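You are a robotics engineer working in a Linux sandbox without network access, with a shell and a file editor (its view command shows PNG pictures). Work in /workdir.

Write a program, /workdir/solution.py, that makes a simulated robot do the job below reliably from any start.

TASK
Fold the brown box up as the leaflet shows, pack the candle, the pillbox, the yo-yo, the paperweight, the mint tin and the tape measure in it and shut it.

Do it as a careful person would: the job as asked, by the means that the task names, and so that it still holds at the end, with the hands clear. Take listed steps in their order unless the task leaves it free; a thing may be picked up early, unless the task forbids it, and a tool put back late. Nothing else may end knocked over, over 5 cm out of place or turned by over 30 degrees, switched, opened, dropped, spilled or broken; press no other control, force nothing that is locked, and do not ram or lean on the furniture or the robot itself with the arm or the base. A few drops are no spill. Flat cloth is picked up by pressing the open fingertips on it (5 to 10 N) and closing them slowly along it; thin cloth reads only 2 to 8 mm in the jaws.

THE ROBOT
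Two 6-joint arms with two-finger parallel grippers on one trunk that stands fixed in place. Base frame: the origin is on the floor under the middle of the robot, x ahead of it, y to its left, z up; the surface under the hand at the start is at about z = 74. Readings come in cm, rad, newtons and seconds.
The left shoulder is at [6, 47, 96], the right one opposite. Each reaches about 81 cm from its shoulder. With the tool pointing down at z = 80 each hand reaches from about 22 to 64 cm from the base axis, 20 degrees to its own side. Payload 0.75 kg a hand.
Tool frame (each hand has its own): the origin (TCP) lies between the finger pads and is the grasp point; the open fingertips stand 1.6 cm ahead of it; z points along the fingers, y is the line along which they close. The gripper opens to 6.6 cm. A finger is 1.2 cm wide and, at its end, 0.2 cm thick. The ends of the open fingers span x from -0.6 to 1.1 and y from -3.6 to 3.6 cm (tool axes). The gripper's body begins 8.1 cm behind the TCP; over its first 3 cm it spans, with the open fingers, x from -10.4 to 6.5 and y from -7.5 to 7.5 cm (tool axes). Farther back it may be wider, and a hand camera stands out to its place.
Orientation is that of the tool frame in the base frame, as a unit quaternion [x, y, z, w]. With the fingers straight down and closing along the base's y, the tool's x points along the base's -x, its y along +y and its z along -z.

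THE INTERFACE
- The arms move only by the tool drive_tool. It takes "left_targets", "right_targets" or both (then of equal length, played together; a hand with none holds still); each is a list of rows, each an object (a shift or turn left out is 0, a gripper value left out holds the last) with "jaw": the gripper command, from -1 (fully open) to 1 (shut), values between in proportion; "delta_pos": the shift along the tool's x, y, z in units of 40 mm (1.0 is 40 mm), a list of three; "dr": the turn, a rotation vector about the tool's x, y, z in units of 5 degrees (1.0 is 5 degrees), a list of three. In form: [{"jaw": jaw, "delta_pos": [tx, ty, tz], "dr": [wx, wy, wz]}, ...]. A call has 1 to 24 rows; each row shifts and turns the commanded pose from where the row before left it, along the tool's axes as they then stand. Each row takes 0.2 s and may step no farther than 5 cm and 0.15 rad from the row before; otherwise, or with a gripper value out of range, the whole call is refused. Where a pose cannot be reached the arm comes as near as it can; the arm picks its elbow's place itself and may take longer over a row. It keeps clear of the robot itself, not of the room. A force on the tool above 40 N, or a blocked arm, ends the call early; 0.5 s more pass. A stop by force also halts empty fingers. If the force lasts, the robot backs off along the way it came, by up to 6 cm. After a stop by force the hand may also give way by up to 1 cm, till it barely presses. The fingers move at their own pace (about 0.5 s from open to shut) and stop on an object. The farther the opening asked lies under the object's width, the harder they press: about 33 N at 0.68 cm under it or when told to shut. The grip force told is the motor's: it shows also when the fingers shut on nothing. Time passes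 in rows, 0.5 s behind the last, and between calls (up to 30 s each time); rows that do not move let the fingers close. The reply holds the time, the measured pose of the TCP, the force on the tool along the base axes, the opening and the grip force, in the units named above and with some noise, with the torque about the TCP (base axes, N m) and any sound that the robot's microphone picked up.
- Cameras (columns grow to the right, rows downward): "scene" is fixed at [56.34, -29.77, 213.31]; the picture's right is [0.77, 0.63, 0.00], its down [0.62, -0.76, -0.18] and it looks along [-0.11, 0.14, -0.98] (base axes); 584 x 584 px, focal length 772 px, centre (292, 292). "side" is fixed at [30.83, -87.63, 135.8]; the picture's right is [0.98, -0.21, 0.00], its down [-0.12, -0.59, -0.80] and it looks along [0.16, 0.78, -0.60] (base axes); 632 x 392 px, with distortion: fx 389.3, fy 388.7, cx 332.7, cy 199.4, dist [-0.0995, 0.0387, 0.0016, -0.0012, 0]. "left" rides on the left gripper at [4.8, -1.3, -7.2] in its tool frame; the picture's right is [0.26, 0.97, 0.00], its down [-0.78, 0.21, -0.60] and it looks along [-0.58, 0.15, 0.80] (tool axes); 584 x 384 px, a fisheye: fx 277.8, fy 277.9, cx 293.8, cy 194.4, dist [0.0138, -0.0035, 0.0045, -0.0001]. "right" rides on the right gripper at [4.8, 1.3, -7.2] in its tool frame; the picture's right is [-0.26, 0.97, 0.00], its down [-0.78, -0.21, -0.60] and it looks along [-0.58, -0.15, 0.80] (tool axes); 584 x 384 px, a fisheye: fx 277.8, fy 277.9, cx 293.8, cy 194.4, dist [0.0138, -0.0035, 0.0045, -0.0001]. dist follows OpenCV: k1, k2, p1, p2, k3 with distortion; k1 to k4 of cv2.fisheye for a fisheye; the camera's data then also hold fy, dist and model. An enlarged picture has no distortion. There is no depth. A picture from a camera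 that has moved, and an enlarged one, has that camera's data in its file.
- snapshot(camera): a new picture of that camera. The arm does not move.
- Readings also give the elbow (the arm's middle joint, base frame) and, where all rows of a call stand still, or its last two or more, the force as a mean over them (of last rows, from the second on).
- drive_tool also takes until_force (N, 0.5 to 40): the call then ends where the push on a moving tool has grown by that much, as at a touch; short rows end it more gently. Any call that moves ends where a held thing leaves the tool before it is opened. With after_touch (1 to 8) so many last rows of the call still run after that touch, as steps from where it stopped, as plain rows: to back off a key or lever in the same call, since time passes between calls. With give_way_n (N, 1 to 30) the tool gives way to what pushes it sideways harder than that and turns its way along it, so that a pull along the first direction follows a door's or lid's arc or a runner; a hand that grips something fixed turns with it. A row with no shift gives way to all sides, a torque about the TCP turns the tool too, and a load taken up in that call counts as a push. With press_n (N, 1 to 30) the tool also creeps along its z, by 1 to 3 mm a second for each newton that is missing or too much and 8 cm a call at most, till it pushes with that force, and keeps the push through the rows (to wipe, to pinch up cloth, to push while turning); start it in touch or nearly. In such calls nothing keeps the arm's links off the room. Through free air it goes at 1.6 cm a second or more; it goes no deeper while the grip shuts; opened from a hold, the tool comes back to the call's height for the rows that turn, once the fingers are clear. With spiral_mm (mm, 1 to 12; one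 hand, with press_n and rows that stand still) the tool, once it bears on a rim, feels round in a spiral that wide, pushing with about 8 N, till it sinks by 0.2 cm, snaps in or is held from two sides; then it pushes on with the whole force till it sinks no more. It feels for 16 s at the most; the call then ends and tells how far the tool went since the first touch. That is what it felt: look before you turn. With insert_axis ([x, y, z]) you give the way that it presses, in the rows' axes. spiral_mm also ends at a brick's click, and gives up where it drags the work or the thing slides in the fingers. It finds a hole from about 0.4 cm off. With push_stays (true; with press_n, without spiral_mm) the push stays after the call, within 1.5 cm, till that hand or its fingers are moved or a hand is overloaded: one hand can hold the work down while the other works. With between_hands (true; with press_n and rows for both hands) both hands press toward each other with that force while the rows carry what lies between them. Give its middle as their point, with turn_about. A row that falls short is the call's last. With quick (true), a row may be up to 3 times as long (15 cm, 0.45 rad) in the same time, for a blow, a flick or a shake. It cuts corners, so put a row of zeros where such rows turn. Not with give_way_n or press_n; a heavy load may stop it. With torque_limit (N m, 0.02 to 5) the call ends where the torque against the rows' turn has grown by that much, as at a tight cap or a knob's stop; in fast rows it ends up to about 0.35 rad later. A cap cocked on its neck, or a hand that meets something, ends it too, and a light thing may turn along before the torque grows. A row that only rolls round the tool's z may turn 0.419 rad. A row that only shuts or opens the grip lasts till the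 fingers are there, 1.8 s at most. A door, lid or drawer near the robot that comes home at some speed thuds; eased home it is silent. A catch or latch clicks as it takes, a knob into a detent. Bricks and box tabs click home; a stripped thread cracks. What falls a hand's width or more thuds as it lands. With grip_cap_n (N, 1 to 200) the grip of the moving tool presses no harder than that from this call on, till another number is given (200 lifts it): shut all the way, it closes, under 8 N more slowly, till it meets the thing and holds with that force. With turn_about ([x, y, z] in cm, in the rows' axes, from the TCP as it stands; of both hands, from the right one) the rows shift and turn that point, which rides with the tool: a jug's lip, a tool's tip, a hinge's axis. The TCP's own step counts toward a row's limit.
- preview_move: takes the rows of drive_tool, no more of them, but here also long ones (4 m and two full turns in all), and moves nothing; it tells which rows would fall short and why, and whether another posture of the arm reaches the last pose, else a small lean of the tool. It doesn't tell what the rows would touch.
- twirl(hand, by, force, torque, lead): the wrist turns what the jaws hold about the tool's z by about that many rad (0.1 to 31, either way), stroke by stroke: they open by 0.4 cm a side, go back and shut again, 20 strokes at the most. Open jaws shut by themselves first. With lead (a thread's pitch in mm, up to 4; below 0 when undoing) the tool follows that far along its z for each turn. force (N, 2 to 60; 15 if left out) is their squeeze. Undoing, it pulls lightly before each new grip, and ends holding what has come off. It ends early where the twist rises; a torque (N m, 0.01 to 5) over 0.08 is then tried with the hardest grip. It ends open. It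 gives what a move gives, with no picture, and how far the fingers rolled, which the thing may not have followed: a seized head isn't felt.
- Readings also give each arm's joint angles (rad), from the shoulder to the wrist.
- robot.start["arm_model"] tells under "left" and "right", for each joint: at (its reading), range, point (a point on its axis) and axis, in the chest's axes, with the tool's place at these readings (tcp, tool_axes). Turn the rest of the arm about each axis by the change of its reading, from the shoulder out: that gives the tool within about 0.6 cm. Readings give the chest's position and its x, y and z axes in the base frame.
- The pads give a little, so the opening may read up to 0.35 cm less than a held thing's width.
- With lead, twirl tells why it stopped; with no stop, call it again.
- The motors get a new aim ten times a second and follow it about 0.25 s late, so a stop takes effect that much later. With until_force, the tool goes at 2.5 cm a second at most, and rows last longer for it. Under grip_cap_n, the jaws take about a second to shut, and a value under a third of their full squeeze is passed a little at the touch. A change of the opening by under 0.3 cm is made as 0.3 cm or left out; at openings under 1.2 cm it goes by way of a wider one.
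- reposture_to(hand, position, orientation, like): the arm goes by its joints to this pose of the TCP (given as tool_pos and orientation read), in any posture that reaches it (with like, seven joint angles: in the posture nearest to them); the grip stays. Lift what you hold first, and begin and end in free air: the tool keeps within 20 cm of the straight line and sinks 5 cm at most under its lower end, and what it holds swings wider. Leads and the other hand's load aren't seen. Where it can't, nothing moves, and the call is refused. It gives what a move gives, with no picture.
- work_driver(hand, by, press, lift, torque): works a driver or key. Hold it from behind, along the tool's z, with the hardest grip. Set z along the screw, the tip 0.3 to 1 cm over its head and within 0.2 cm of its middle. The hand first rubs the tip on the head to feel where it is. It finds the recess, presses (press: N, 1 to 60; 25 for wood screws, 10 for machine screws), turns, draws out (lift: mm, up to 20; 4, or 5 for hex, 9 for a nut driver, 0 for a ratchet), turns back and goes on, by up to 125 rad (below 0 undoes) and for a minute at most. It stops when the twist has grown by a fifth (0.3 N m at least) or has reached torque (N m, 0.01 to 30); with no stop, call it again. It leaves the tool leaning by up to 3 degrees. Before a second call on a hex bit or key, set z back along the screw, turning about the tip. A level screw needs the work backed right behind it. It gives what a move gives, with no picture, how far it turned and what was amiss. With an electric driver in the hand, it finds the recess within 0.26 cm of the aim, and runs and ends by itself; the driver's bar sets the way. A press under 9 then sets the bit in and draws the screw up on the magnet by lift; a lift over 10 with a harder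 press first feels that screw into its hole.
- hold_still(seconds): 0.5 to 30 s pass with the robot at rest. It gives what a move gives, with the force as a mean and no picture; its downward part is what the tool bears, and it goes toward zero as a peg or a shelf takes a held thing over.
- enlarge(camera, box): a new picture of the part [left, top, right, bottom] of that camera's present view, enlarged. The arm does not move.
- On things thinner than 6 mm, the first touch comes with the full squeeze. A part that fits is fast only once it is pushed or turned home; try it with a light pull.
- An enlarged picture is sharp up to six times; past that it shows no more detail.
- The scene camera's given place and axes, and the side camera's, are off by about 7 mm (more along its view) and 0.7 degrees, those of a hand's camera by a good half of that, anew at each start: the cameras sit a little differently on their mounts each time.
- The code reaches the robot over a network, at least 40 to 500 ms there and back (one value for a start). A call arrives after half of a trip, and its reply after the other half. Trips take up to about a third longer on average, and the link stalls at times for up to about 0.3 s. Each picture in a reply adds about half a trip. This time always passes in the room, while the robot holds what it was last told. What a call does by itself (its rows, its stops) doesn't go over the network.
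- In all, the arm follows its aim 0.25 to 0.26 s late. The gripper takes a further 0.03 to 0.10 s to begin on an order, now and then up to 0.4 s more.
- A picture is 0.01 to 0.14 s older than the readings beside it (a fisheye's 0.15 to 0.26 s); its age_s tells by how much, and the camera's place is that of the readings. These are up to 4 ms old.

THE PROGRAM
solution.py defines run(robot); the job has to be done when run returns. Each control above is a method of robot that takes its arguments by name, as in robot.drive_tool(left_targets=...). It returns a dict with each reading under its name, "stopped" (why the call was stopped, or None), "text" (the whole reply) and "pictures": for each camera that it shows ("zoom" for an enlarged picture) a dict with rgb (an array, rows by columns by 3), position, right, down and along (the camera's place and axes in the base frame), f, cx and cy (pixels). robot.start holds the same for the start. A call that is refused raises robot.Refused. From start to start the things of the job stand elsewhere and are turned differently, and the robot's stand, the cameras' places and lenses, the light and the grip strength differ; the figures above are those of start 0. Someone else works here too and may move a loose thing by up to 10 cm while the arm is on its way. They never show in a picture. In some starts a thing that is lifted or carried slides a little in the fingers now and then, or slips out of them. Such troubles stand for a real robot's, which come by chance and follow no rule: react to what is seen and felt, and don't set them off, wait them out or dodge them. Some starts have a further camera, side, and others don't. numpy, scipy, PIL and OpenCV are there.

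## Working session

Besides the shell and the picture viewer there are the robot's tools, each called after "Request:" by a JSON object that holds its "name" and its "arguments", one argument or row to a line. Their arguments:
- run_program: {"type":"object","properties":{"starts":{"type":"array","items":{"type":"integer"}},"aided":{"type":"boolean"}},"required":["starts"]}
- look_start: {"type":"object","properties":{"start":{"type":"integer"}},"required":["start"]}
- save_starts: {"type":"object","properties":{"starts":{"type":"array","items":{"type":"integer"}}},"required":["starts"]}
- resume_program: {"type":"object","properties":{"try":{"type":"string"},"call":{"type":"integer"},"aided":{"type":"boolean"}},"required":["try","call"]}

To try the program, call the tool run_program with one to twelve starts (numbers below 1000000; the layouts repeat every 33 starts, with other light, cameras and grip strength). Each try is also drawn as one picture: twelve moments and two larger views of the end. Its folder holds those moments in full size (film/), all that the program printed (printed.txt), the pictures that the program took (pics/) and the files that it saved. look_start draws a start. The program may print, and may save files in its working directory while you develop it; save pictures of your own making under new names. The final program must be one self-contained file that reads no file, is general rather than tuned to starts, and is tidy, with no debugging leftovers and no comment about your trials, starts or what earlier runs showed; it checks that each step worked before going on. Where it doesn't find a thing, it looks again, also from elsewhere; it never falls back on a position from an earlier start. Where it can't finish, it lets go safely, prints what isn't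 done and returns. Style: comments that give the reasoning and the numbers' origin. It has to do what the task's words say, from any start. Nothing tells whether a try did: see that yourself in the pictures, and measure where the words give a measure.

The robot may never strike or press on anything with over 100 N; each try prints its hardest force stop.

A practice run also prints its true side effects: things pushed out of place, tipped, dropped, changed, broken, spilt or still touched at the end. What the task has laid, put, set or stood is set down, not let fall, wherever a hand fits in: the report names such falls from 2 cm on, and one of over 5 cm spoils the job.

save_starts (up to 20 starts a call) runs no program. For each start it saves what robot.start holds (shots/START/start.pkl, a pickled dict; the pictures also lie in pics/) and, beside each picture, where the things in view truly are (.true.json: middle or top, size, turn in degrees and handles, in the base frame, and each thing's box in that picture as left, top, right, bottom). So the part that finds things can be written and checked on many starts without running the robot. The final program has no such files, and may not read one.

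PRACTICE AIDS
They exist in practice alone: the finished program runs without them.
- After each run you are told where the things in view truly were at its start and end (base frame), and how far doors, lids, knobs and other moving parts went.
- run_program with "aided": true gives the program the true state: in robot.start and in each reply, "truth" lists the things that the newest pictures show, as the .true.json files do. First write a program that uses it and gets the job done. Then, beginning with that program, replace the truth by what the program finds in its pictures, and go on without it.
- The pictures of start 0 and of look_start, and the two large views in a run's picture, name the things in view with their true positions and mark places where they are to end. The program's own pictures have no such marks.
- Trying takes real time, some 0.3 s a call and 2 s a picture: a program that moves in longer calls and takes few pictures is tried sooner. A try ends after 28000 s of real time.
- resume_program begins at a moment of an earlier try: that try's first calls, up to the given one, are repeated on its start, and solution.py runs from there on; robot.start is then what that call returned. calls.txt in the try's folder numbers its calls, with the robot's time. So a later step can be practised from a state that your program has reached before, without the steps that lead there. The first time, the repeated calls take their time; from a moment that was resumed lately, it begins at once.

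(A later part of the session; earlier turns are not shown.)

```bash
cd /workdir; cat s/a_geo.py s/b_arms.py
```

```text
"""Fold a roll-end mailer box from its flat blank, pack six things in it and shut it.

Lengths are in cm, forces in N, angles in degrees unless they are joint angles or named as radians.

The job follows the leaflet: side walls, ears, front wall, inner wall into its slots, lid wings and tuck,
back wall; then the things go in and the lid is shut. Every step runs in a loop of look, check, act, so a
step that did not take, or a thing that was moved, is simply met again from what the pictures show.

Two facts shape all the folding. The creases are stiffer than the blank is heavy, so a flap only folds
while something holds the card beside its crease. And a crease springs back to about 0.55 of the angle it
was bent to, less 5 degrees, so a flap that has to stand upright is first bent nearly double.
"""
import contextlib
import copy
import re
from typing import NamedTuple, Optional

import cv2
import numpy as np
from scipy.optimize import least_squares
from scipy.spatial.transform import Rotation

# ------------------------------------------------------------------------------------------------ geometry

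X, Y, UP = np.eye(3)
TABLE = 74.0    # height of the table top in the base frame
TIP = 1.75      # from the TCP to where the fingertips bear on a surface
WIDE = 6.6      # the gripper's full opening


def vec(*values):
    return np.array(values, float)


def unit(v):
    return v / np.linalg.norm(v, axis=-1, keepdims=True)


def sin(degrees):
    return np.sin(np.radians(degrees))


def cos(degrees):
    return np.cos(np.radians(degrees))


def spin(rotation_vector):
    return Rotation.from_rotvec(rotation_vector).as_matrix()


def rotation_vector(matrix):
    return Rotation.from_matrix(matrix).as_rotvec()


def turn(axis, degrees):
    """Rotation matrix, or a stack of them for an array of angles."""
    return spin(np.multiply.outer(np.radians(degrees), axis))


class Pose(NamedTuple):
    """Place and axes of the tool, with the opening to ask for there (None keeps the last)."""
    p: np.ndarray
    R: np.ndarray
    opening: Optional[float] = None

    def shifted(self, by):
        return self._replace(p=self.p + by)

    def turned(self, rotation, about):
        return self._replace(p=about + rotation @ (self.p - about), R=rotation @ self.R)

    def pitched(self, degrees, about):
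        """Leant about the closing line, which leaves the pads' planes as they are."""
        return self.turned(turn(self.R[:, 1], degrees), about)

    def opened(self, opening):
        return self._replace(opening=opening)

    @property
    def tips(self):
        """The point midway between the fingertips."""
        return self.p + self.R[:, 2] * TIP


def hand_at(tips, along, across, opening=None):
    """The pose whose fingers point `along`, close along `across` and end either side of `tips`."""
    return Pose(tips - along * TIP, np.c_[np.cross(across, along), across, along], opening)


def straddle(tip, out, roll, width, sign, opening=None):
    """One fingertip on `tip`, the other `width` away in the direction `out` raised by `roll`.

    `sign` picks between the two hand orientations that do this."""
    across = out * cos(roll) + UP * sin(roll)
    return hand_at(tip + across * width / 2, out * sin(roll) - UP * cos(roll), sign * across, opening)


def straddle_outer(tip, out, roll, width, sign, opening=None):
    """As `straddle`, but `tip` is the place of the outer fingertip."""
    return straddle(tip - (out * cos(roll) + UP * sin(roll)) * width, out, roll, width, sign, opening)


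# ----------------------------------------------------------------------------------------------- arm model
# Link lengths and joint ranges are those of robot.start["arm_model"]; the arms mirror each other.

SIDE = {"right": 1, "left": -1}
UPPER_ARM, FOREARM, HAND = vec(6, 0, 30), 30.0, 19.97
JOINT_RANGE = np.array([[-3.05, 3.05], [-1.81, 1.22], [0.04, 3.1], [-3.05, 3.05], [-1.83, 2.19],
                        [-3.05, 3.05]])
# Radians that each joint yields per N m; the drives are soft enough to press by aiming past a surface.
SOFTNESS = vec(6, 2.5, 2.5, 10, 14, 40) / 1000
# Radians that each joint hangs below its aim when the upper arm, the forearm or the hand stands out level.
DROOP = np.array([[0, 0, 0], [12.7, 12.3, 1.75], [0, 4.8, 0.7], [0, 0, 4.6], [0, 0, 4.6], [0, 0, 0]]) / 1000
# Radians by which friction leaves each joint short of its aim; the shoulder's share grows with its load.
DEAD_BAND, DEAD_BAND_PER_SAG = vec(2.2, 3, 6.5, 1.9, 3.4, 2.6) / 1000, vec(0, 0.54, 0, 0, 0, 0)
# Points on the hand's outline in tool axes: fingers, finger rail, hand camera and the larger camera housing.
HAND_OUTLINE = np.array([(x, s * y, z) for s in (1, -1) for x, y, z in (
    (0.3, 3.5, 1.6), (0, 4.8, -1.4), (0, 5.4, -2.8), (0, 6, -4.4), (2.5, 7.5, -7.3), (-2.5, 7.5, -7.3),
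    (6.2, 2, -6.6), (-10.7, 2.5, -9))])


def shoulder(hand):
    return vec(6, -47 * SIDE[hand], 96)


def linkage(hand, q):
    """Tool place and axes at these joint angles, with a point on each joint's axis and its direction."""
    mirror = SIDE[hand]
    p, R, points, axes = shoulder(hand), np.eye(3), [], []
    links = (0 * UP, UPPER_ARM, FOREARM * UP, 0 * UP, 0 * UP, HAND * UP)
    for angle, axis, link in zip(q, (mirror * UP, Y, Y, mirror * UP, Y, mirror * UP), links):
        points.append(p)
        axes.append(R @ axis)
        R = R @ spin(axis * angle)
        p = p + R @ link
    return p, R, np.array(points), np.array(axes)


def forward(hand, q):
    return Pose(*linkage(hand, q)[:2])


def inverse(hand, p, R):
    """Elbow-up joint angles for one pose or for arrays of poses; NaN where the arm is too short."""
    wrist = p - R[..., 2] * HAND - shoulder(hand)
    out = np.hypot(wrist[..., 0], wrist[..., 1])
    upper, kink = np.linalg.norm(UPPER_ARM), np.arctan2(UPPER_ARM[0], UPPER_ARM[2])
    with np.errstate(invalid="ignore"):
        elbow = np.arccos((out ** 2 + wrist[..., 2] ** 2 - upper ** 2 - FOREARM ** 2) / (2 * upper * FOREARM))
    heading = np.arctan2(wrist[..., 1], wrist[..., 0])
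    lift = np.arctan2(out, wrist[..., 2]) - np.arctan2(FOREARM * np.sin(elbow), upper + FOREARM * np.cos(elbow))
    ch, sh, cp, sp = np.cos(heading), np.sin(heading), np.cos(lift + elbow), np.sin(lift + elbow)
    forearm = np.stack([np.stack([ch * cp, sh * cp, -sp], -1), np.stack([-sh, ch, 0 * ch], -1),
                        np.stack([ch * sp, sh * sp, cp], -1)], -2)
    M, mirror = forearm @ R, SIDE[hand]
    return np.stack([mirror * heading, lift - kink, elbow + kink, mirror * np.arctan2(M[..., 1, 2], M[..., 0, 2]),
                     np.arccos(np.clip(M[..., 2, 2], -1, 1)),
                     mirror * np.arctan2(M[..., 2, 1], -M[..., 2, 0])], -1)


def body_of(hand, q, opening=WIDE):
    """Balls, as rows of centre and radius, that cover the arm and its hand."""
    p, R, points, _ = linkage(hand, q)
    links = [(*(a + (b - a) * k), 6.0) for a, b in ((points[1], points[2]), (points[2], points[4]))
             for k in np.linspace(0, 1, 7)]
    fingers = [(0.3, s * (opening / 2 + 0.27 * k), TIP - k, 0.9 + 0.3 * k) for s in (1, -1)
               for k in (0, 1, 2.2, 3.6, 5.2)]
    balls = np.array(fingers + [(0, 5, -9, 4), (0, -5, -9, 4), (0, 0, -13, 7), (-7.5, 0, -12, 5), (5, 0, -8, 2.5)])
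    return np.r_[links, np.c_[p + balls[:, :3] @ R.T, balls[:, 3]]]


def hidden_by(balls, eye, points):
    """Which of the points the balls hide from the eye."""
    centres, radii = balls[:, :3] - eye, balls[:, 3]
    squares = (centres ** 2).sum(1)
    along = unit(points - eye) @ centres.T
    return ((along > 0) & (squares - along ** 2 < radii ** 2) & (squares > (radii + 2) ** 2)).any(-1)


def gap_between(balls, others):
    return (np.linalg.norm(balls[:, None, :3] - others[:, :3], axis=-1) - balls[:, None, 3] - others[:, 3]).min()


def outline_of(p, R):
    return p[..., None, :] + HAND_OUTLINE @ np.swapaxes(R, -1, -2)


def ease(hand, p, R):
    """How much room, roughly in cm, the arm has to spare at these poses; below 0 it cannot work there.

    It keeps off the stretched elbow, the straight wrist, the joints' ends (the shoulder needs some travel
    left to press with) and the robot's own platform, which the robot refuses to come nearer than x = 18."""
    q = inverse(hand, p, R)
    stretch = 60.0 - np.linalg.norm(p - R[..., 2] * HAND - shoulder(hand), axis=-1)
    body = outline_of(p, R)
    platform = (body[..., 0] - np.where(body[..., 2] < 86, 19.3, 16)).min(-1)
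    joints = np.minimum.reduce([(1.15 - q[..., 1]) * 25, (q[..., 4] - 0.27) * 12, (2.1 - q[..., 4]) * 12,
                                (2.9 - abs(q[..., 3])) * 12, (2.95 - abs(q[..., 5])) * 12])
    return np.fmin(np.minimum(stretch, platform), joints)


def wrist_ease(q):
    """As `ease`, for how near the wrist comes to straight between poses; it would have to spin round there."""
    bend = q[..., 4] * np.exp(1j * q[..., 3])
    way = np.roll(bend, -1, -1) - bend
    way[..., -1] = 0
    share = np.clip(-(bend * way.conj()).real / (abs(way) ** 2 + 1e-9), 0, 1)
    return (abs(bend + share * way).min(-1) - 0.27) * 12


def reaches(hand, poses, spare=0.0):
    return ease(hand, np.array([k.p for k in poses]), np.array([k.R for k in poses])).min() >= spare


def eased(hand, pose, about=None, spare=0.0):
    """The pose leant toward the shoulder, about the fingertips, just as far as it takes to reach it."""
    axis = unit(np.cross(pose.p - shoulder(hand), UP))
    leant = [pose.turned(turn(axis, k), pose.tips if about is None else about) for k in range(45)]
    room = ease(hand, np.array([k.p for k in leant]), np.array([k.R for k in leant]))
    return leant[np.argmax(np.minimum(room, spare))]


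def sag_of(hand, q):
    """How far the arm's own weight turns each joint from its aim."""
    _, R, points, axes = linkage(hand, q)
    return np.cross(axes, DROOP @ unit(np.array([points[2] - points[1], points[4] - points[2], R[:, 2]]))) @ -UP


# -------------------------------------------------------------------------------------------------- motion

class Snag(Exception):
    """A move ended early; the step backs off, looks and tries again."""


class Unfinished(Exception):
    """A step cannot be done."""


class Rig:
    """The robot, its newest readings and its two arms."""

    def __init__(self, robot):
        self.robot, self.reply, self.clicks = robot, robot.start, 0
        self.right, self.left = Arm(self, "right"), Arm(self, "left")
        self.arms = (self.right, self.left)

    def call(self, control, **arguments):
        self.reply = {**self.reply, **getattr(self.robot, control)(**arguments)}      # pictures come without readings
        for line in re.findall(r"heard:.*", self.reply["text"]):
            self.clicks += line.count("click")
        return self.reply

    def picture(self, camera, room, part=None):
        if part is None:
            picture = self.call("snapshot", camera=camera)["pictures"][camera]
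        else:
            picture = self.call("enlarge", camera=camera, box=[int(k) for k in part])["pictures"]["zoom"]
        return Camera(picture, self.bodies(), room)

    def bodies(self):
        return np.concatenate([arm.body() for arm in self.arms])


class Arm:
    """Moves a hand to true poses: it allows for the joints' zero errors, their friction and the wanted push."""

    def __init__(self, rig, hand):
        self.rig, self.hand = rig, hand
        self.zero = np.zeros(6)         # true joint angles less their readings
        self.mount = np.zeros(6)        # error of the hand camera's given place and axes
        self.way = np.zeros(6)          # side of its dead band that each joint stands on, -1 to 1
        self.trim = np.zeros(3)         # shift of the aim that the last goal turned out to need
        self.push = np.zeros(3)         # force to exert, base axes
        self.opening, self.cap, self.cap_sent = WIDE, 200, 200
        self.sent = self.command()      # the commanded pose, from which rows count
        self.goal, self.aimed = self.pose(), self.joints()
        self.in_step = True             # whether `sent` is known to be what the robot holds
        self.loaded = False             # whether it carries a thing

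    def read(self, name):
        return self.rig.reply[f"{self.hand}_{name}"]

    def reading(self):
        return Pose(vec(*self.read("tool_pos")), Rotation.from_quat(self.read("orientation")).as_matrix())

    def joints(self):
        return vec(*self.read("joint angles"))[[0, 1, 3, 4, 5, 6]]      # the third reading is no real joint

    def pose(self):
        """The true pose; the tool reading adds the digits that the rounded joint readings lack."""
        q = self.joints()
        return forward(self.hand, q + self.zero).shifted(self.reading().p - forward(self.hand, q).p)

    def command(self):
        """The commanded pose, as the readings betray it: the hand hangs below it, 0.13 cm less for each newton."""
        here = self.reading()
        q = inverse(self.hand, here.p, here.R)
        return forward(self.hand, q - sag_of(self.hand, q)).shifted(-0.13 * self.read("ft_force")[2] * UP)

    def body(self):
        return body_of(self.hand, self.joints() + self.zero, self.read("width"))

    def is_up(self):
        return self.pose().tips[2] > TABLE + 8

    def sweep(self, pose):
        """Balls that cover the arm on its way to `pose`."""
        return np.concatenate([body_of(self.hand, q) for q in np.linspace(self.joints(), self.solve(pose), 5)])

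    def solve(self, pose):
        q = inverse(self.hand, pose.p, pose.R)
        if np.isnan(q).any():
            raise Snag(f"a pose is out of the {self.hand} arm's reach")
        return q

    def aim(self, pose):
        """The pose to command so that the hand comes to `pose` and pushes as asked."""
        q = self.solve(pose.shifted(self.trim))
        self.way = np.clip(self.way + (q - self.aimed) / 0.0012, -1, 1)
        p, _, points, axes = linkage(self.hand, q)
        give = SOFTNESS * (np.cross(axes, p - points) @ self.push) / 100
        # While pressing, the shoulder's dead band must stay taken up toward the push, or the push is lost.
        self.way[1] = np.clip(self.way[1] + give[1] / 0.003, -1, 1)
        sag = sag_of(self.hand, q)
        friction = (DEAD_BAND + DEAD_BAND_PER_SAG * abs(sag)) * self.way
        self.goal, self.aimed = pose.opened(None), q
        return forward(self.hand, np.clip(q - self.zero - sag + friction + give, *(JOINT_RANGE + (0.01, -0.01)).T))

    def stations_to(self, pose, last, quick):
        """The commanded poses, a row apart, that lead from the command `last` to `pose`."""
        aim = self.aim(pose)
        if pose.opening is not None:
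            self.opening = pose.opening
        shift, twist = aim.p - last.p, rotation_vector(last.R.T @ aim.R)
        count = int(max(np.linalg.norm(shift) / 4.8, np.linalg.norm(twist) / 0.148) / (3 if quick else 1)) + 1
        return [Pose(last.p + shift * k, last.R @ spin(twist * k), self.opening)
                for k in np.arange(1, count + 1) / count]

    def follow(self, poses, quick=False):
        """Pass through the poses, about one to a row."""
        poses = list(poses)
        for pose in poses:
            self.solve(pose.shifted(self.trim))
        while poses:
            stations, owners = [], []
            while poses and len(stations) < 20:
                more = self.stations_to(poses[0], stations[-1] if stations else self.sent, quick)
                stations += more
                owners += [poses.pop(0)] * len(more)
            for first in range(0, len(stations), 24):
                row = self.send(stations[first:first + 24], quick)
                if row is not None:
                    poses = owners[first + row:] + poses
                    self.aimed = self.joints() + self.zero
                    break

    def send(self, stations, quick):
        """Drive through the stations. Returns the one to go on from if a harmless stop broke the call off."""
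        rows = [{"jaw": float(np.clip(1 - 2 * b.opening / WIDE, -1, 1)), "delta_pos": list((b.p - a.p) @ a.R / 4),
                 "dr": list(np.degrees(rotation_vector(a.R.T @ b.R)) / 5)}
                for a, b in zip([self.sent] + stations, stations)]
        options = {"quick": True} if quick else {}
        if self.cap != self.cap_sent:
            options["grip_cap_n"] = self.cap_sent = self.cap
        reply = self.rig.call("drive_tool", **{f"{self.hand}_targets": rows}, **options)
        short = re.search(r"out of reach.*", reply["text"])       # a row that falls short is the call's last
        trouble = reply["stopped"] or (short and short[0])
        where = re.search(r"row (\d+)", trouble or "")
        row = min(int(where[1]) if where else len(rows), len(rows)) - 1
        self.sent = stations[row]
        if not trouble:
            return None
        self.opening = self.sent.opening
        if not reply["stopped"]:
            self.in_step = False
            raise Snag(f"the {self.hand} hand fell short")
        # Any stop sets the command of both hands to where they stand, and so ends their pushes.
        for arm in self.rig.arms:
            arm.sent = arm.command()
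        if "left the tool" in trouble and not self.loaded:
            # A flap that slides out of a pinch is part of folding it.
            for arm in self.rig.arms:
                if arm is not self and arm.push.any():
                    arm.stay()
            return row
        for arm in self.rig.arms:
            arm.stand()
        raise Snag(re.split(r"[;(]", trouble.split(": ", 1)[-1])[0].strip())

    def stand(self):
        """Take the present pose as the goal."""
        self.goal, self.aimed = self.pose(), self.joints() + self.zero
        self.push, self.trim = np.zeros(3), np.zeros(3)

    def straight(self, *stops, step=3.0, start=None):
        """Poses on straight lines through the stops."""
        poses, last = [], start or self.goal
        for stop in stops:
            shift, twist = stop.p - last.p, rotation_vector(last.R.T @ stop.R)
            count = int(max(np.linalg.norm(shift) / step, np.linalg.norm(twist) / min(0.11, step / 20))) + 1
            poses += [Pose(last.p + shift * k, last.R @ spin(twist * k), stop.opening)
                      for k in np.arange(1, count + 1) / count]
            last = stop
        return poses

    def line(self, *stops, step=3.0):
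        self.follow(self.straight(*stops, step=step))

    def travel(self, pose, height=9.0):
        """Go up till the fingertips are `height` over the table, across by the joints, and down to `pose`."""
        def lifted(k):
            return eased(self.hand, k.shifted(UP * max(0.0, TABLE + height - k.tips[2])), spare=-0.25)

        start, end = lifted(self.goal), lifted(pose)
        self.trim = self.trim / 2
        a, b = self.solve(start), self.solve(end)
        count = int(max(abs(b - a)[:3].sum() / 0.1, abs(b - a)[3:].max() / 0.3)) + 1
        across = [forward(self.hand, a + (b - a) * k / count).opened(pose.opening) for k in range(1, count + 1)]
        # Quick rows cut corners unless a still row stands in each; the last lets the arm come to rest.
        rise = self.straight(start) + [start] if np.linalg.norm(start.p - self.goal.p) > 0.3 else []
        drop = [end] + self.straight(pose, start=end) if np.linalg.norm(end.p - pose.p) > 0.3 else []
        self.follow(rise + across + drop + [pose], quick=True)

    def stay(self, rows=1):
        self.follow([self.goal] * rows)

    def settle(self, within=0.1, tries=3):
        """Close the gap that friction leaves between goal and pose."""
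        for _ in range(tries):
            gap = self.goal.p - self.pose().p
            if np.linalg.norm(gap) <= within:
                return
            self.trim = np.clip(self.trim + 0.8 * gap, -0.7, 0.7)       # a larger gap is a contact, not friction
            self.stay()

    def bear(self, reading):
        """Press down till the force reads so much; about 10 N of that is the shoulder's friction."""
        self.push = -UP * max(reading - 14, 4)
        self.stay(2)
        for _ in range(4):
            if self.pose().p[2] < self.goal.p[2] - 0.9:
                raise Snag("the fingertips found nothing to press on")
            missing = reading - self.read("ft_force")[2]
            if missing < 2.5:
                return
            self.push = self.push - UP * min(missing, 13) * 0.9
            self.stay(2)

    def ease_off(self):
        """Press less where the force nears the 40 N at which the robot stops."""
        excess = np.linalg.norm(self.read("ft_force")) - 29
        self.push = self.push * np.clip(1 - excess / max(np.linalg.norm(self.push), 1), 0.6, 1)

    def unload(self, rise=0.0):
        """End the push before the hand moves on, or it would drag the card along."""
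        if self.push.any() or rise:
            self.push = np.zeros(3)
            self.follow([self.goal.shifted(rise * UP)] * 2)

    def grip(self, opening, cap=200):
        self.opening, self.cap = opening, cap
        self.stay(2)
        return self.read("width")

    def back_off(self):
        """Let go and draw the fingers out along their own length, from wherever a move ended."""
        self.stand()
        here, self.cap = self.pose(), 200
        if here.tips[2] < TABLE + 14:
            # Opening a rolled hand jabs its lower fingertip downward, where it can stick in the card.
            up = here.shifted((0.3 + abs(here.R[2, 1])) * UP)
            up, out = up.opened(min(self.read("width") + 1.5, WIDE)), up.shifted(-3 * here.R[:, 2])
            for stops in ([up.opened(None)] * 2, [up] * 2, [eased(self.hand, out)], [eased(self.hand, out.shifted(7 * UP))]):
                with contextlib.suppress(Snag):     # each part of the way out is worth trying
                    self.line(*stops)
        self.regain_step()

    def regain_step(self):
        """A row that fell short leaves the command unknown; a move by the joints sets it to the reading."""
        if not self.in_step:
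            here = self.reading()
            with contextlib.suppress(self.rig.robot.Refused):       # as it is close to the other hand
                self.rig.call("reposture_to", hand=self.hand, position=list(here.p + UP), like=self.read("joint angles"),
                              orientation=list(Rotation.from_matrix(here.R).as_quat()))
                self.in_step = True
            self.sent = self.command()
            self.stand()
```

```bash
cd /workdir; cat s/h_pack.py
```

```text
# -------------------------------------------------------------------------------------- finding the things

def regular(count, radius):
    """Corners of a regular polygon with a side facing along x; `radius` is that of its inscribed circle."""
    angles = (np.arange(count) + 0.5) * 360 / count
    return np.c_[cos(angles), sin(angles)] * radius / cos(180 / count)


def trace(corners, spacing):
    """Points along a counter-clockwise polygon, and the outward normal at each."""
    points, normals = [], []
    for a, b in zip(corners, np.roll(corners, -1, 0)):
        count = int(np.linalg.norm(b - a) / spacing) + 1
        points += [a + (b - a) * (k + 0.5) / count for k in range(count)]
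        normals += [unit(vec(b[1] - a[1], a[0] - b[0]))] * count
    return np.array(points), np.array(normals)


class Kind(NamedTuple):
    """One of the things to pack, with its measured size. The fingers close along its x, across its width."""
    name: str
    width: float
    length: float
    height: float
    face: np.ndarray        # the clearest outline on its top
    period: int             # turn after which that outline looks the same; 0 for a round one
    marks: tuple            # whether the face is printed and whether it has a red ring: 1 yes, -1 no, 0 either
    cell: tuple             # its place on the box's floor


# The cells leave about 1 cm between neighbours and to the lid's wings, and 2 cm for a finger between the rows
# and along the front and the back. The tape measure's length allows for its tab at either end.
KINDS = (Kind("candle", 4.6, 4.6, 2.6, regular(24, 2.36), 0, (-1, 0), (-6.2, -3.3)),
         Kind("pillbox", 3.9, 3.9, 1.8, regular(24, 1.94), 0, (1, -1), (-6.4, 3.1)),
         Kind("yo-yo", 5.0, 5.0, 2.6, regular(24, 1.98), 0, (1, 1), (-0.5, -3.9)),
         Kind("paperweight", 4.5, 5.2, 2.0, regular(6, 2.25), 60, (1, -1), (-0.9, 2.9)),
         Kind("mint tin", 4.2, 5.6, 1.7, regular(4, 1) * (1.93, 2.66), 180, (1, -1), (5.7, -3.5)),
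         Kind("tape measure", 5.0, 6.0, 1.7, regular(24, 2.46), 0, (1, -1), (5.5, 2.7)))


class Thing(NamedTuple):
    kind: Kind
    foot: np.ndarray        # the point under its middle on the surface that bears it
    heading: float          # direction of its x
    tilt: float = 0.0       # by how much it is tipped about its x, after a fall

    def rim(self):
        """Points round the edges of its top and its underside."""
        face, half = self.kind.face, self.kind.height / 2
        corners = face * self.kind.width / 2 / face[:, 0].max()
        edge = np.r_[corners, trace(corners, 1.0)[0]]
        body = np.array([(x, y, z) for x, y in edge for z in (-half, half)]) @ turn(X, self.tilt).T
        return self.foot + (body - body[:, 2].min() * UP) @ turn(UP, self.heading).T

    def height(self):
        return np.ptp(self.rim()[:, 2])

    def crosswise(self):
        """The same thing, to be taken by its ends."""
        kind = self.kind._replace(width=self.kind.length, length=self.kind.width, face=self.kind.face[::-1, ::-1])
        return Thing(kind, self.foot, self.heading + 90)


class TopView:
    """A picture laid flat at the height of the things' tops, in which their outlines are sought."""
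    CELL, REACH = 0.125, 40     # the templates reach so many cells from their middle

    def __init__(self, camera, low, high, z):
        self.camera, self.grid, self.z = camera, Grid(low, high, self.CELL), z
        self.image = blur(self.grid.view(camera, z), 0.7)
        log = np.log(self.image + 8)
        # Edges as complex numbers of twice their direction, so that it is all one which side is the lighter,
        # and of size 1 on their crests unless they are fainter than 0.15 a cm.
        dy, dx = np.gradient(log, self.CELL, axis=(0, 1))
        edges = ((dx + 1j * dy) ** 2).mean(-1)
        strength = np.sqrt(abs(edges)).astype(np.float32)
        self.edges = edges / (strength + 1e-6) / (cv2.dilate(strength, disc(1)) + 0.15)
        # The plain candle mottles by under 0.011 and the prints by over 0.022. Card is 0.3 redder than green,
        # the yo-yo's ring 0.42 or more.
        mottle = blur(abs(blur(log, 1) - blur(log, 4)).mean(-1), 4)
        ring = self.correlate(log[..., 0] - log[..., 1], trace(regular(24, 2.2), 0.05)[0])
        self.marks = np.dstack([(mottle - 0.016) / (mottle + 0.016), np.clip((ring - 0.38) / 0.15, -1, 1)])

    def correlate(self, image, points, weights=1.0):
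        """At every cell the weighted mean of the image at these points round it."""
        kernel = np.zeros((2 * self.REACH + 1,) * 2, np.float32)
        cells = np.round(points / self.CELL).astype(int) + self.REACH
        np.add.at(kernel, (cells[:, 1], cells[:, 0]), weights / len(points))
        return cv2.filter2D(np.ascontiguousarray(image, np.float32), -1, kernel, borderType=cv2.BORDER_CONSTANT)

    def bears_out(self, points, normals):
        """For every cell how well the edges round it follow this outline, up to 1."""
        wanted = (normals @ (1, 1j)) ** 2
        return sum(self.correlate(part(self.edges), points, part(wanted)) for part in (np.real, np.imag))

    def match(self, kind):
        """For every cell how well the kind's face fits there, and at which heading it does."""
        headings = np.arange(0, kind.period or 1, 5)
        scores = [self.bears_out(*trace(kind.face @ turn(UP, heading)[:2, :2].T, 0.05)) for heading in headings]
        unlike = sum(map(abs, kind.marks)) - self.marks @ kind.marks
        return np.max(scores, 0) * (1 - 0.15 * unlike), headings[np.argmax(scores, 0)]

    def foot_under(self, cell, height, support):
        """Where a thing stands if a point of it, so high over its foot, shows in this cell."""
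        seen = vec(*self.grid.xy[cell], self.z)
        sight, ground = seen - self.camera.p, support(seen)
        return vec(*(self.camera.p + sight * (ground + height - self.camera.p[2]) / sight[2])[:2], ground)

    def find(self, kinds, allowed, support):
        """The things that show, by name; `support` gives the height of the surface under a point."""
        matches = {kind.name: self.match(kind) for kind in kinds}
        free, found, kinds = allowed.copy(), {}, list(kinds)
        while kinds:
            kind = max(kinds, key=lambda k: (matches[k.name][0] * free).max())      # the surest match goes first
            kinds = [other for other in kinds if other is not kind]
            score, heading = matches[kind.name]
            cell = np.unravel_index((score * free).argmax(), free.shape)
            self.scores = {**getattr(self, "scores", {}), kind.name: (score * free).max()}
            if score[cell] * free[cell] > 0.5:       # the things score 0.65 or more, stray edges up to 0.45
                free &= np.linalg.norm(self.grid.xy - self.grid.xy[cell], axis=-1) > 3.2
                found[kind.name] = Thing(kind, self.foot_under(cell, kind.height, support), heading[cell])
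        return found

    def find_fallen(self, kind, allowed, support):
        """The likeliest place and attitude of a thing that does not show its face, and how well they fit.

        It is known by its silhouette, and by not being of the colour of the card or the board."""
        warm, light = warmth(self.image) - self.camera.room.neutral, lightness(self.image) - self.camera.room.light
        ground = (warm < -0.25) | ((abs(warm - CARD_WARMTH) < 0.25) & (light < 0))
        sight, level = self.grid.points(self.z).mean((0, 1)) - self.camera.p, Thing(kind, 0 * UP, 0)
        attitudes = [level._replace(heading=heading) for heading in range(0, kind.period or 1, 10)] + [
            way._replace(heading=heading, tilt=tilt) for way in [level] + [level.crosswise()] * bool(kind.period)
            for tilt in (30, 60, 90) for heading in range(0, 180 if tilt == 90 else 360, 15)]
        best = (-np.inf, None)
        for thing in attitudes:
            rim = thing.rim() - thing.height() / 2 * UP
            silhouette = cv2.convexHull((rim - rim[:, 2:] * sight / sight[2])[:, :2].astype(np.float32))[:, 0]
            inside = np.concatenate([trace(silhouette * k, 0.3)[0] for k in (0.3, 0.55, 0.8)])
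            # The weakest of its four sides counts extra, or any straight edge would do for half of it.
            sides = [self.bears_out(*side) for side in zip(*(np.array_split(k, 4) for k in trace(silhouette, 0.05)))]
            score = (np.mean(sides, 0) + np.min(sides, 0) - 0.8 * self.correlate(ground, inside)) * allowed
            cell = np.unravel_index(score.argmax(), score.shape)
            if score[cell] > best[0]:
                best = score[cell], thing._replace(foot=self.foot_under(cell, thing.height() / 2, support))
        return best[::-1]


# ------------------------------------------------------------------------------------------------- packing

PITCHES = np.arange(-50, 51, 5)     # a hand reaches farther by leaning about its closing line
HEADINGS = np.arange(0, 360, 15)
PADS = 1.05                         # how high over a thing's foot the middle of the pads holds it


def grips_on(foot, headings, pitches):
    """Tool places and axes, by heading and pitch, for a grip on the thing whose foot is given."""
    R = turn(UP, headings)[:, None] @ np.c_[Y, X, -UP] @ turn(Y, pitches)
    return foot + PADS * UP - R @ vec(0.25, 0, TIP - 0.6), R


def grip_on(foot, heading, pitch):
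    return Pose(*(k[0, 0] for k in grips_on(foot, [heading], [pitch])))


def turn_between(a, b, period=360):
    return (b - a + period / 2) % period - period / 2


def cell_of(box, kind):
    return box.point(vec(*kind.cell, CARD))


class Move(NamedTuple):
    hand: str
    pick: Pose
    raised: Pose
    over: Pose
    put: Pose
    packs: bool     # whether it ends in the box


class Transfer:
    """Plans how a thing gets to its cell: at once, or to a stop from which the right hand can take it on.

    A hand leans alike where it takes the thing and where it sets it down, so the thing stays level."""

    def __init__(self, job, thing, others, shunned):
        """`shunned` are the headings at which a grip on this thing has failed."""
        self.job, self.thing, self.kind = job, thing, thing.kind
        clutter = np.concatenate([job.box.edges()] + [other.rim() for other in others])
        self.clutter = clutter[clutter[:, 2] > TABLE + 0.6]
        # A thing that is tipped is taken at the height of its middle, by the ends of the line it is tipped about.
        self.hang = thing.height() / 2 - PADS if thing.tilt else 0.0
        self.foot = thing.foot + self.hang * UP
        self.headings = thing.heading + np.arange(0, 360, 180 if thing.tilt else self.kind.period or 15)
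        self.opening = min(self.kind.width + (0.9 if job.box.holds(thing.foot) else 2), WIDE)
        self.doubt = sum((0.3 * (abs(turn_between(k, self.headings, 180)) < 35) for k in shunned), 0 * self.headings)
        self.picks = {hand: self.room_at(hand, self.foot, self.headings, self.opening) for hand in SIDE}

    def room_at(self, hand, foot, headings, opening=None):
        """By heading and pitch, the room that arm and hand have there; to set the thing down if no opening."""
        p, R = grips_on(foot, headings, PITCHES)
        near = self.clutter[np.linalg.norm(self.clutter - foot, axis=1) < 15]
        x, y, z = np.moveaxis((near - p[..., None, :]) @ R, -1, 0)
        # The fingers are wedges that thicken by these slopes from their tips; the gripper's body follows them.
        back, span = TIP - z, (opening or self.kind.width + 0.8) / 2 + 0.15
        fingers = np.maximum.reduce([-0.2 - 0.355 * back - x, x - 0.75 - 0.22 * back, abs(y) - span - 0.44 * back, -back])
        body = np.maximum.reduce([abs(x + 2.1) - 8.6, abs(y) - 7.5, 8.2 - back])
        room = np.minimum(fingers, body).min(-1, initial=9)
        if opening is None:
            beside = abs((near - foot) @ turn(UP, headings))[..., :2] - vec(self.kind.width, self.kind.length) / 2
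            room = np.minimum(room, beside.max(-1).min(-1, initial=9)[:, None])
        outline = outline_of(p, R)
        tall = self.job.room.clearance(np.maximum(outline, (-np.inf, -np.inf, TABLE + THING_TOP + 1))).min(-1)
        over_board = outline[..., HAND_OUTLINE[:, 2] < 0, 2].min(-1) - TABLE - BOARD_TOP
        arm = np.minimum(ease(hand, p, R), 3 * over_board - 1)
        return np.minimum.reduce([room, tall / 2 + 0.1, np.where(arm > 0, 0.3 + arm / 3, arm - 1)])

    def best(self, hand, feet, headings, worth, packs, tip=0):
        """The roomiest move to one of the places; `worth` caps the merit of each place and heading.

        On its way the hand may pitch by `tip`, and the thing with it."""
        picks = np.array([np.interp(PITCHES - tip, PITCHES, row, -9, -9) for row in self.picks[hand]])
        if picks.max() < -0.5 or not len(feet):
            return None
        puts = np.minimum([self.room_at(hand, foot, headings) for foot in feet], worth[..., None])
        room = np.minimum(picks[:, None, None], puts)
        twist = abs(turn_between(self.headings[:, None], headings))
        merit = room - abs(PITCHES - tip) / 100 - (twist / 900 + self.doubt[:, None])[:, None, :, None]
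        # A wall gives way by half a cm. Into the box the hand leans less, since it is less exact when it leans.
        merit[(room < -0.5) | (packs & (abs(PITCHES) > 25))] = -np.inf
        for index in np.argsort(-merit, axis=None)[:min(300, np.isfinite(merit).sum())]:
            taken, place, left, pitch = np.unravel_index(index, merit.shape)
            pick = grip_on(self.foot, self.headings[taken], PITCHES[pitch] - tip)
            put = grip_on(feet[place], headings[left], PITCHES[pitch])
            # It is carried just clear of what lies along its way, so that it cannot fall far.
            way = np.linspace(self.foot, feet[place], 12)
            beneath = np.linalg.norm((self.clutter[:, None] - way)[..., :2], axis=-1).min(1) < 6
            height = self.clutter[beneath, 2].max(initial=TABLE + BOARD_TOP) + 1.2 + 1.5 * self.hang
            raised, over = pick.shifted((height - way[0, 2]) * UP), put.shifted((height - way[-1, 2]) * UP)
            if reaches(hand, self.job.arms[hand].straight(raised, over, put, start=pick), -0.3):
                return Move(hand, pick.opened(self.opening), raised, over, put, packs)
        return None

    def stops(self):
        """Free, level places on the table or the board, where both hands come near."""
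        room = self.job.room
        feet = Grid((24, -24), (54, 24), 2).points(TABLE).reshape(-1, 3)
        off_board = room.grid.look_up(room.off_board, feet)
        feet[:, 2] += BOARD_TOP * (off_board < 0)
        x, y, _ = self.job.box.local(feet).T
        apart = np.linalg.norm((feet[:, None] - self.clutter)[..., :2], axis=-1).min(1)
        return feet[(abs(off_board) > 3.3) & (room.support(feet) > 4) & (apart > 5)
                    & ((y > HALF_DEPTH) | (abs(x) > HALF_WIDTH))]

    def laying_flat(self):
        """A move to a stop for a thing that is tipped. On its edge, it has to be turned till it falls over."""
        feet = self.stops()
        near = 0.6 - 0.01 * np.linalg.norm(feet - self.foot, axis=1, keepdims=True)
        moves = (self.best(hand, feet, HEADINGS, near, False, tip)
                 for tip in ((60, -60, 45, -45) if self.thing.tilt == 90 else (0,)) for hand in SIDE)
        return next(filter(None, moves), None)

    def way_out(self, least):
        """For a thing with less than the least room for the fingers: poses that press on its top and slide it
        to where there is more, if possible to its cell."""
        now, cell = max(room.max() for room in self.picks.values()), cell_of(self.job.box, self.kind)
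        if now >= least:
            return None
        feet = np.r_[[cell], self.foot + Grid((-3, -3), (3.1, 3.1), 1).points(0).reshape(-1, 3) @ self.job.box.R.T]
        apart = np.linalg.norm((np.linspace(self.foot, feet, 9)[..., None, :] - self.clutter)[..., :2], axis=-1).min(-1)
        feet = feet[apart.min(0) > min(apart[0, 0], self.kind.length / 2) - 0.3]
        room = np.array([self.room_at("right", foot, self.headings, self.opening).max() for foot in feet])
        best = np.argmax(np.minimum(room, 0.3) - 0.03 * np.linalg.norm(feet - cell, axis=1))
        tops = [foot + (self.kind.height - 0.45) * UP for foot in (self.foot, feet[best])]
        merit = np.min([self.room_at("right", top, HEADINGS, 1.5) for top in tops], 0) - abs(PITCHES) / 30
        heading, pitch = np.unravel_index(merit.argmax(), merit.shape)
        if room[best] < now + 0.2 or merit.max() < -0.5:
            return None
        return [grip_on(top, HEADINGS[heading], PITCHES[pitch]).opened(1.5) for top in tops]

    def plan(self):
        if self.thing.tilt:
            return self.laying_flat()
        box = self.job.box
        cell, across = cell_of(box, self.kind), box.yaw + vec(90, -90)
        # It may stand a little off its cell where a neighbour crowds it.
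        nudges = np.array([(x, y, 0) for x in (0, -0.35, 0.35) for y in (0, -0.3, 0.3)])
        cells, worth = cell + nudges @ box.R.T, 0.6 - 0.5 * np.linalg.norm(nudges, axis=1)[:, None]
        by_ends = self.kind.width > self.kind.length
        for hand in SIDE:
            move = not by_ends and self.best(hand, cells, across, worth, True)
            if move:
                return move
        feet, into_cell = self.stops(), np.max([self.room_at("right", k, across) for k in cells], (0, 1))
        fits = (into_cell > -0.5) & (abs(PITCHES) <= 25)
        onward = np.array([(np.minimum(self.room_at("right", foot, HEADINGS, WIDE), into_cell + 1)
                            - abs(PITCHES) / 50)[:, fits].max(1, initial=-9) for foot in feet])
        alike = range(90 * by_ends, 360, self.kind.period or 15)
        onward = np.max([np.roll(onward.reshape(-1, len(HEADINGS)), k // 15, 1) for k in alike], 0)
        useful = onward.max(1) > 0
        for hand in ("left", "right"):
            move = self.best(hand, feet[useful], HEADINGS, onward[useful], False)
            if move:
                return move
        return None


class Pack(Step):
    """Each try looks for the things anew and makes one move."""
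    tries = 32
    SQUEEZE = 15        # several times what the heaviest thing needs, and harmless to the tin

    def __init__(self):
        self.waiting, self.loose = list(KINDS), True
        self.set_in, self.unseen = set(), []
        self.shunned = {kind.name: [] for kind in KINDS}
        self.failures = {kind.name: 0 for kind in KINDS}
        stop = vec(-2, HALF_DEPTH + 6.5, 0)
        self.wants = [Need("right", {k: [grip_on(vec(*kind.cell, CARD), k, 0) for kind in KINDS] for k in (90, -90)}),
                      Need("right", {k: [grip_on(stop, k, 0)] for k in (0, 90, 180, 270)}),
                      Need("left", {(k, pitch): [grip_on(stop, k, pitch)] for k in (0, 45, 180, 225) for pitch in (-20, 0, 20)})]

    @property
    def name(self):
        return "packing the " + ", the ".join(kind.name for kind in self.waiting or KINDS)

    def done(self, job):
        return not self.waiting

    def will_do(self, job):
        return not self.loose

    def needs(self, box):
        return self.wants

    def run(self, job):
        things = job.find_things()
        inside = {name for name, thing in things.items() if job.box.holds(thing.foot) and not thing.tilt}
        # A thing that fell into the box is set down anew, wherever it landed.
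        self.waiting = [kind for kind in KINDS if kind.name not in self.set_in & inside
                        or np.linalg.norm(things[kind.name].foot - cell_of(job.box, kind)) > 0.9]
        self.loose = len(inside) < len(KINDS)
        # What is tipped goes first, and what has failed again and again goes last.
        for name in sorted((kind.name for kind in self.waiting if kind.name in things),
                           key=lambda k: (self.failures[k] // 3, not things[k].tilt)):
            thing, others = things[name], [thing for other, thing in things.items() if other != name]
            self.failures[name] += 1
            for thing in [thing] + [thing.crosswise()] * (thing.kind.period == 180 and not thing.tilt):
                transfer = Transfer(job, thing, others, self.shunned[name])
                poses = name in inside and transfer.way_out(0.3 if self.failures[name] > 1 else -0.2)
                if poses:
                    self.slide(job, *poses)
                    return
                move = transfer.plan()
                if move:
                    self.bring(job, thing, self.take(job, thing, move))
                    self.failures[name] = 0
                    return
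        if self.waiting:
            raise Snag("no way is found to the things that are left")

    @staticmethod
    def slide(job, start, end):
        arm = job.right
        job.travel(arm, start.shifted(5 * UP))
        job.glance()
        arm.line(start.shifted(0.8 * UP), step=1.5)
        arm.settle(0.15, 2)
        arm.line(start, step=0.5)
        arm.bear(17)
        arm.line(end, step=0.6)
        arm.settle(0.2, 2)
        arm.unload(rise=0.5)
        arm.line(end.shifted(5 * UP))

    def confirm(self, job, thing, move):
        """Returns the move, corrected by what the hand's camera sees from close by."""
        kind, spot = thing.kind, thing.foot[:2]
        view = TopView(job.hand_view(job.arms[move.hand])[0], spot - 7, spot + 7, thing.foot[2] + kind.height)
        seen = view.find([kind], np.linalg.norm(view.grid.xy - spot, axis=-1) < 1.2, lambda point: thing.foot[2])
        if seen:
            seen = seen[kind.name]
            twist = turn(UP, np.clip(turn_between(thing.heading, seen.heading, kind.period or 1), -10, 10))
            pick, raised = (k.turned(twist, thing.foot).shifted(seen.foot - thing.foot) for k in move[1:3])
            return move._replace(pick=pick, raised=raised)
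        if not any(np.linalg.norm(thing.foot - foot) < 0.5 for foot in self.unseen):
            self.unseen.append(thing.foot)      # if the scene camera sees it there again, it is believed
            raise Snag(f"the {kind.name} is not where it was")
        return move

    def take(self, job, thing, move):
        arm, kind = job.arms[move.hand], thing.kind
        job.travel(arm, move.pick.shifted(4.8 * UP))
        if not thing.tilt:
            move = self.confirm(job, thing, move)
        self.shunned[kind.name].append(np.degrees(np.arctan2(move.pick.R[1, 1], move.pick.R[0, 1])))
        top = thing.height() / 2 + PADS if thing.tilt else kind.height
        self.lower(arm, move.pick, top + 0.3, top - 1.3)
        miss = arm.grip(0, cap=self.SQUEEZE) - kind.width
        if not (abs(miss) < 0.9 if thing.tilt else -0.5 < miss < 0.25):
            raise Snag(f"the grip on the {kind.name} is amiss")
        self.shunned[kind.name].pop()
        self.set_in.discard(kind.name)
        return move

    @staticmethod
    def lower(arm, pose, clear, probe):
        """Go down from `clear` over the pose; at `probe` over it, a hand that met something has only touched it."""
        arm.line(pose.shifted(clear * UP), step=1.5)
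        arm.settle(0.1, 2)
        arm.line(pose.shifted(probe * UP), step=0.8)
        if arm.pose().p[2] > arm.goal.p[2] + 0.45:
            raise Snag("something is in the way")
        arm.line(pose, step=0.5)

    def bring(self, job, thing, move):
        arm, kind, over, put = job.arms[move.hand], thing.kind, move.over, move.put
        arm.loaded = True
        try:
            arm.line(move.raised, step=1.5)
            for _ in range(3):
                arm.line(over, step=2)
                before = job.box
                if not (move.packs and job.box_has_moved()):
                    break
                over, put = (job.world(before.own(k)) for k in (over, put))
            self.set_down(arm, thing, put)
        except Snag:
            if arm.read("width") > kind.width - 1:      # it is still held, and goes back to where it stood
                arm.line(arm.goal.shifted((over.p - arm.goal.p) * UP), move.raised, step=2)
                self.set_down(arm, thing, move.pick.opened(None))
            raise
        finally:
            arm.loaded = False
        if move.packs:
            self.set_in.add(kind.name)

    def set_down(self, arm, thing, pose):
        kind = thing.kind
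        if thing.tilt:
            # It meets the table with an edge and turns flat between the pads, or else holds the hand up.
            for rise in np.arange(2.4, -0.1, -0.4):
                arm.line(pose.shifted(rise * UP), step=1.2)
                if arm.pose().p[2] > arm.goal.p[2] + 0.6:
                    break
        else:
            self.lower(arm, pose.shifted(-0.1 * UP), 3.4, 1.0)
        if arm.read("width") < kind.width - 1:
            raise Snag(f"the {kind.name} has slipped")
        arm.loaded = False
        arm.grip(min(kind.width + 0.8, WIDE), cap=self.SQUEEZE)
        arm.line(pose.shifted(5 * UP), step=1.2)
```

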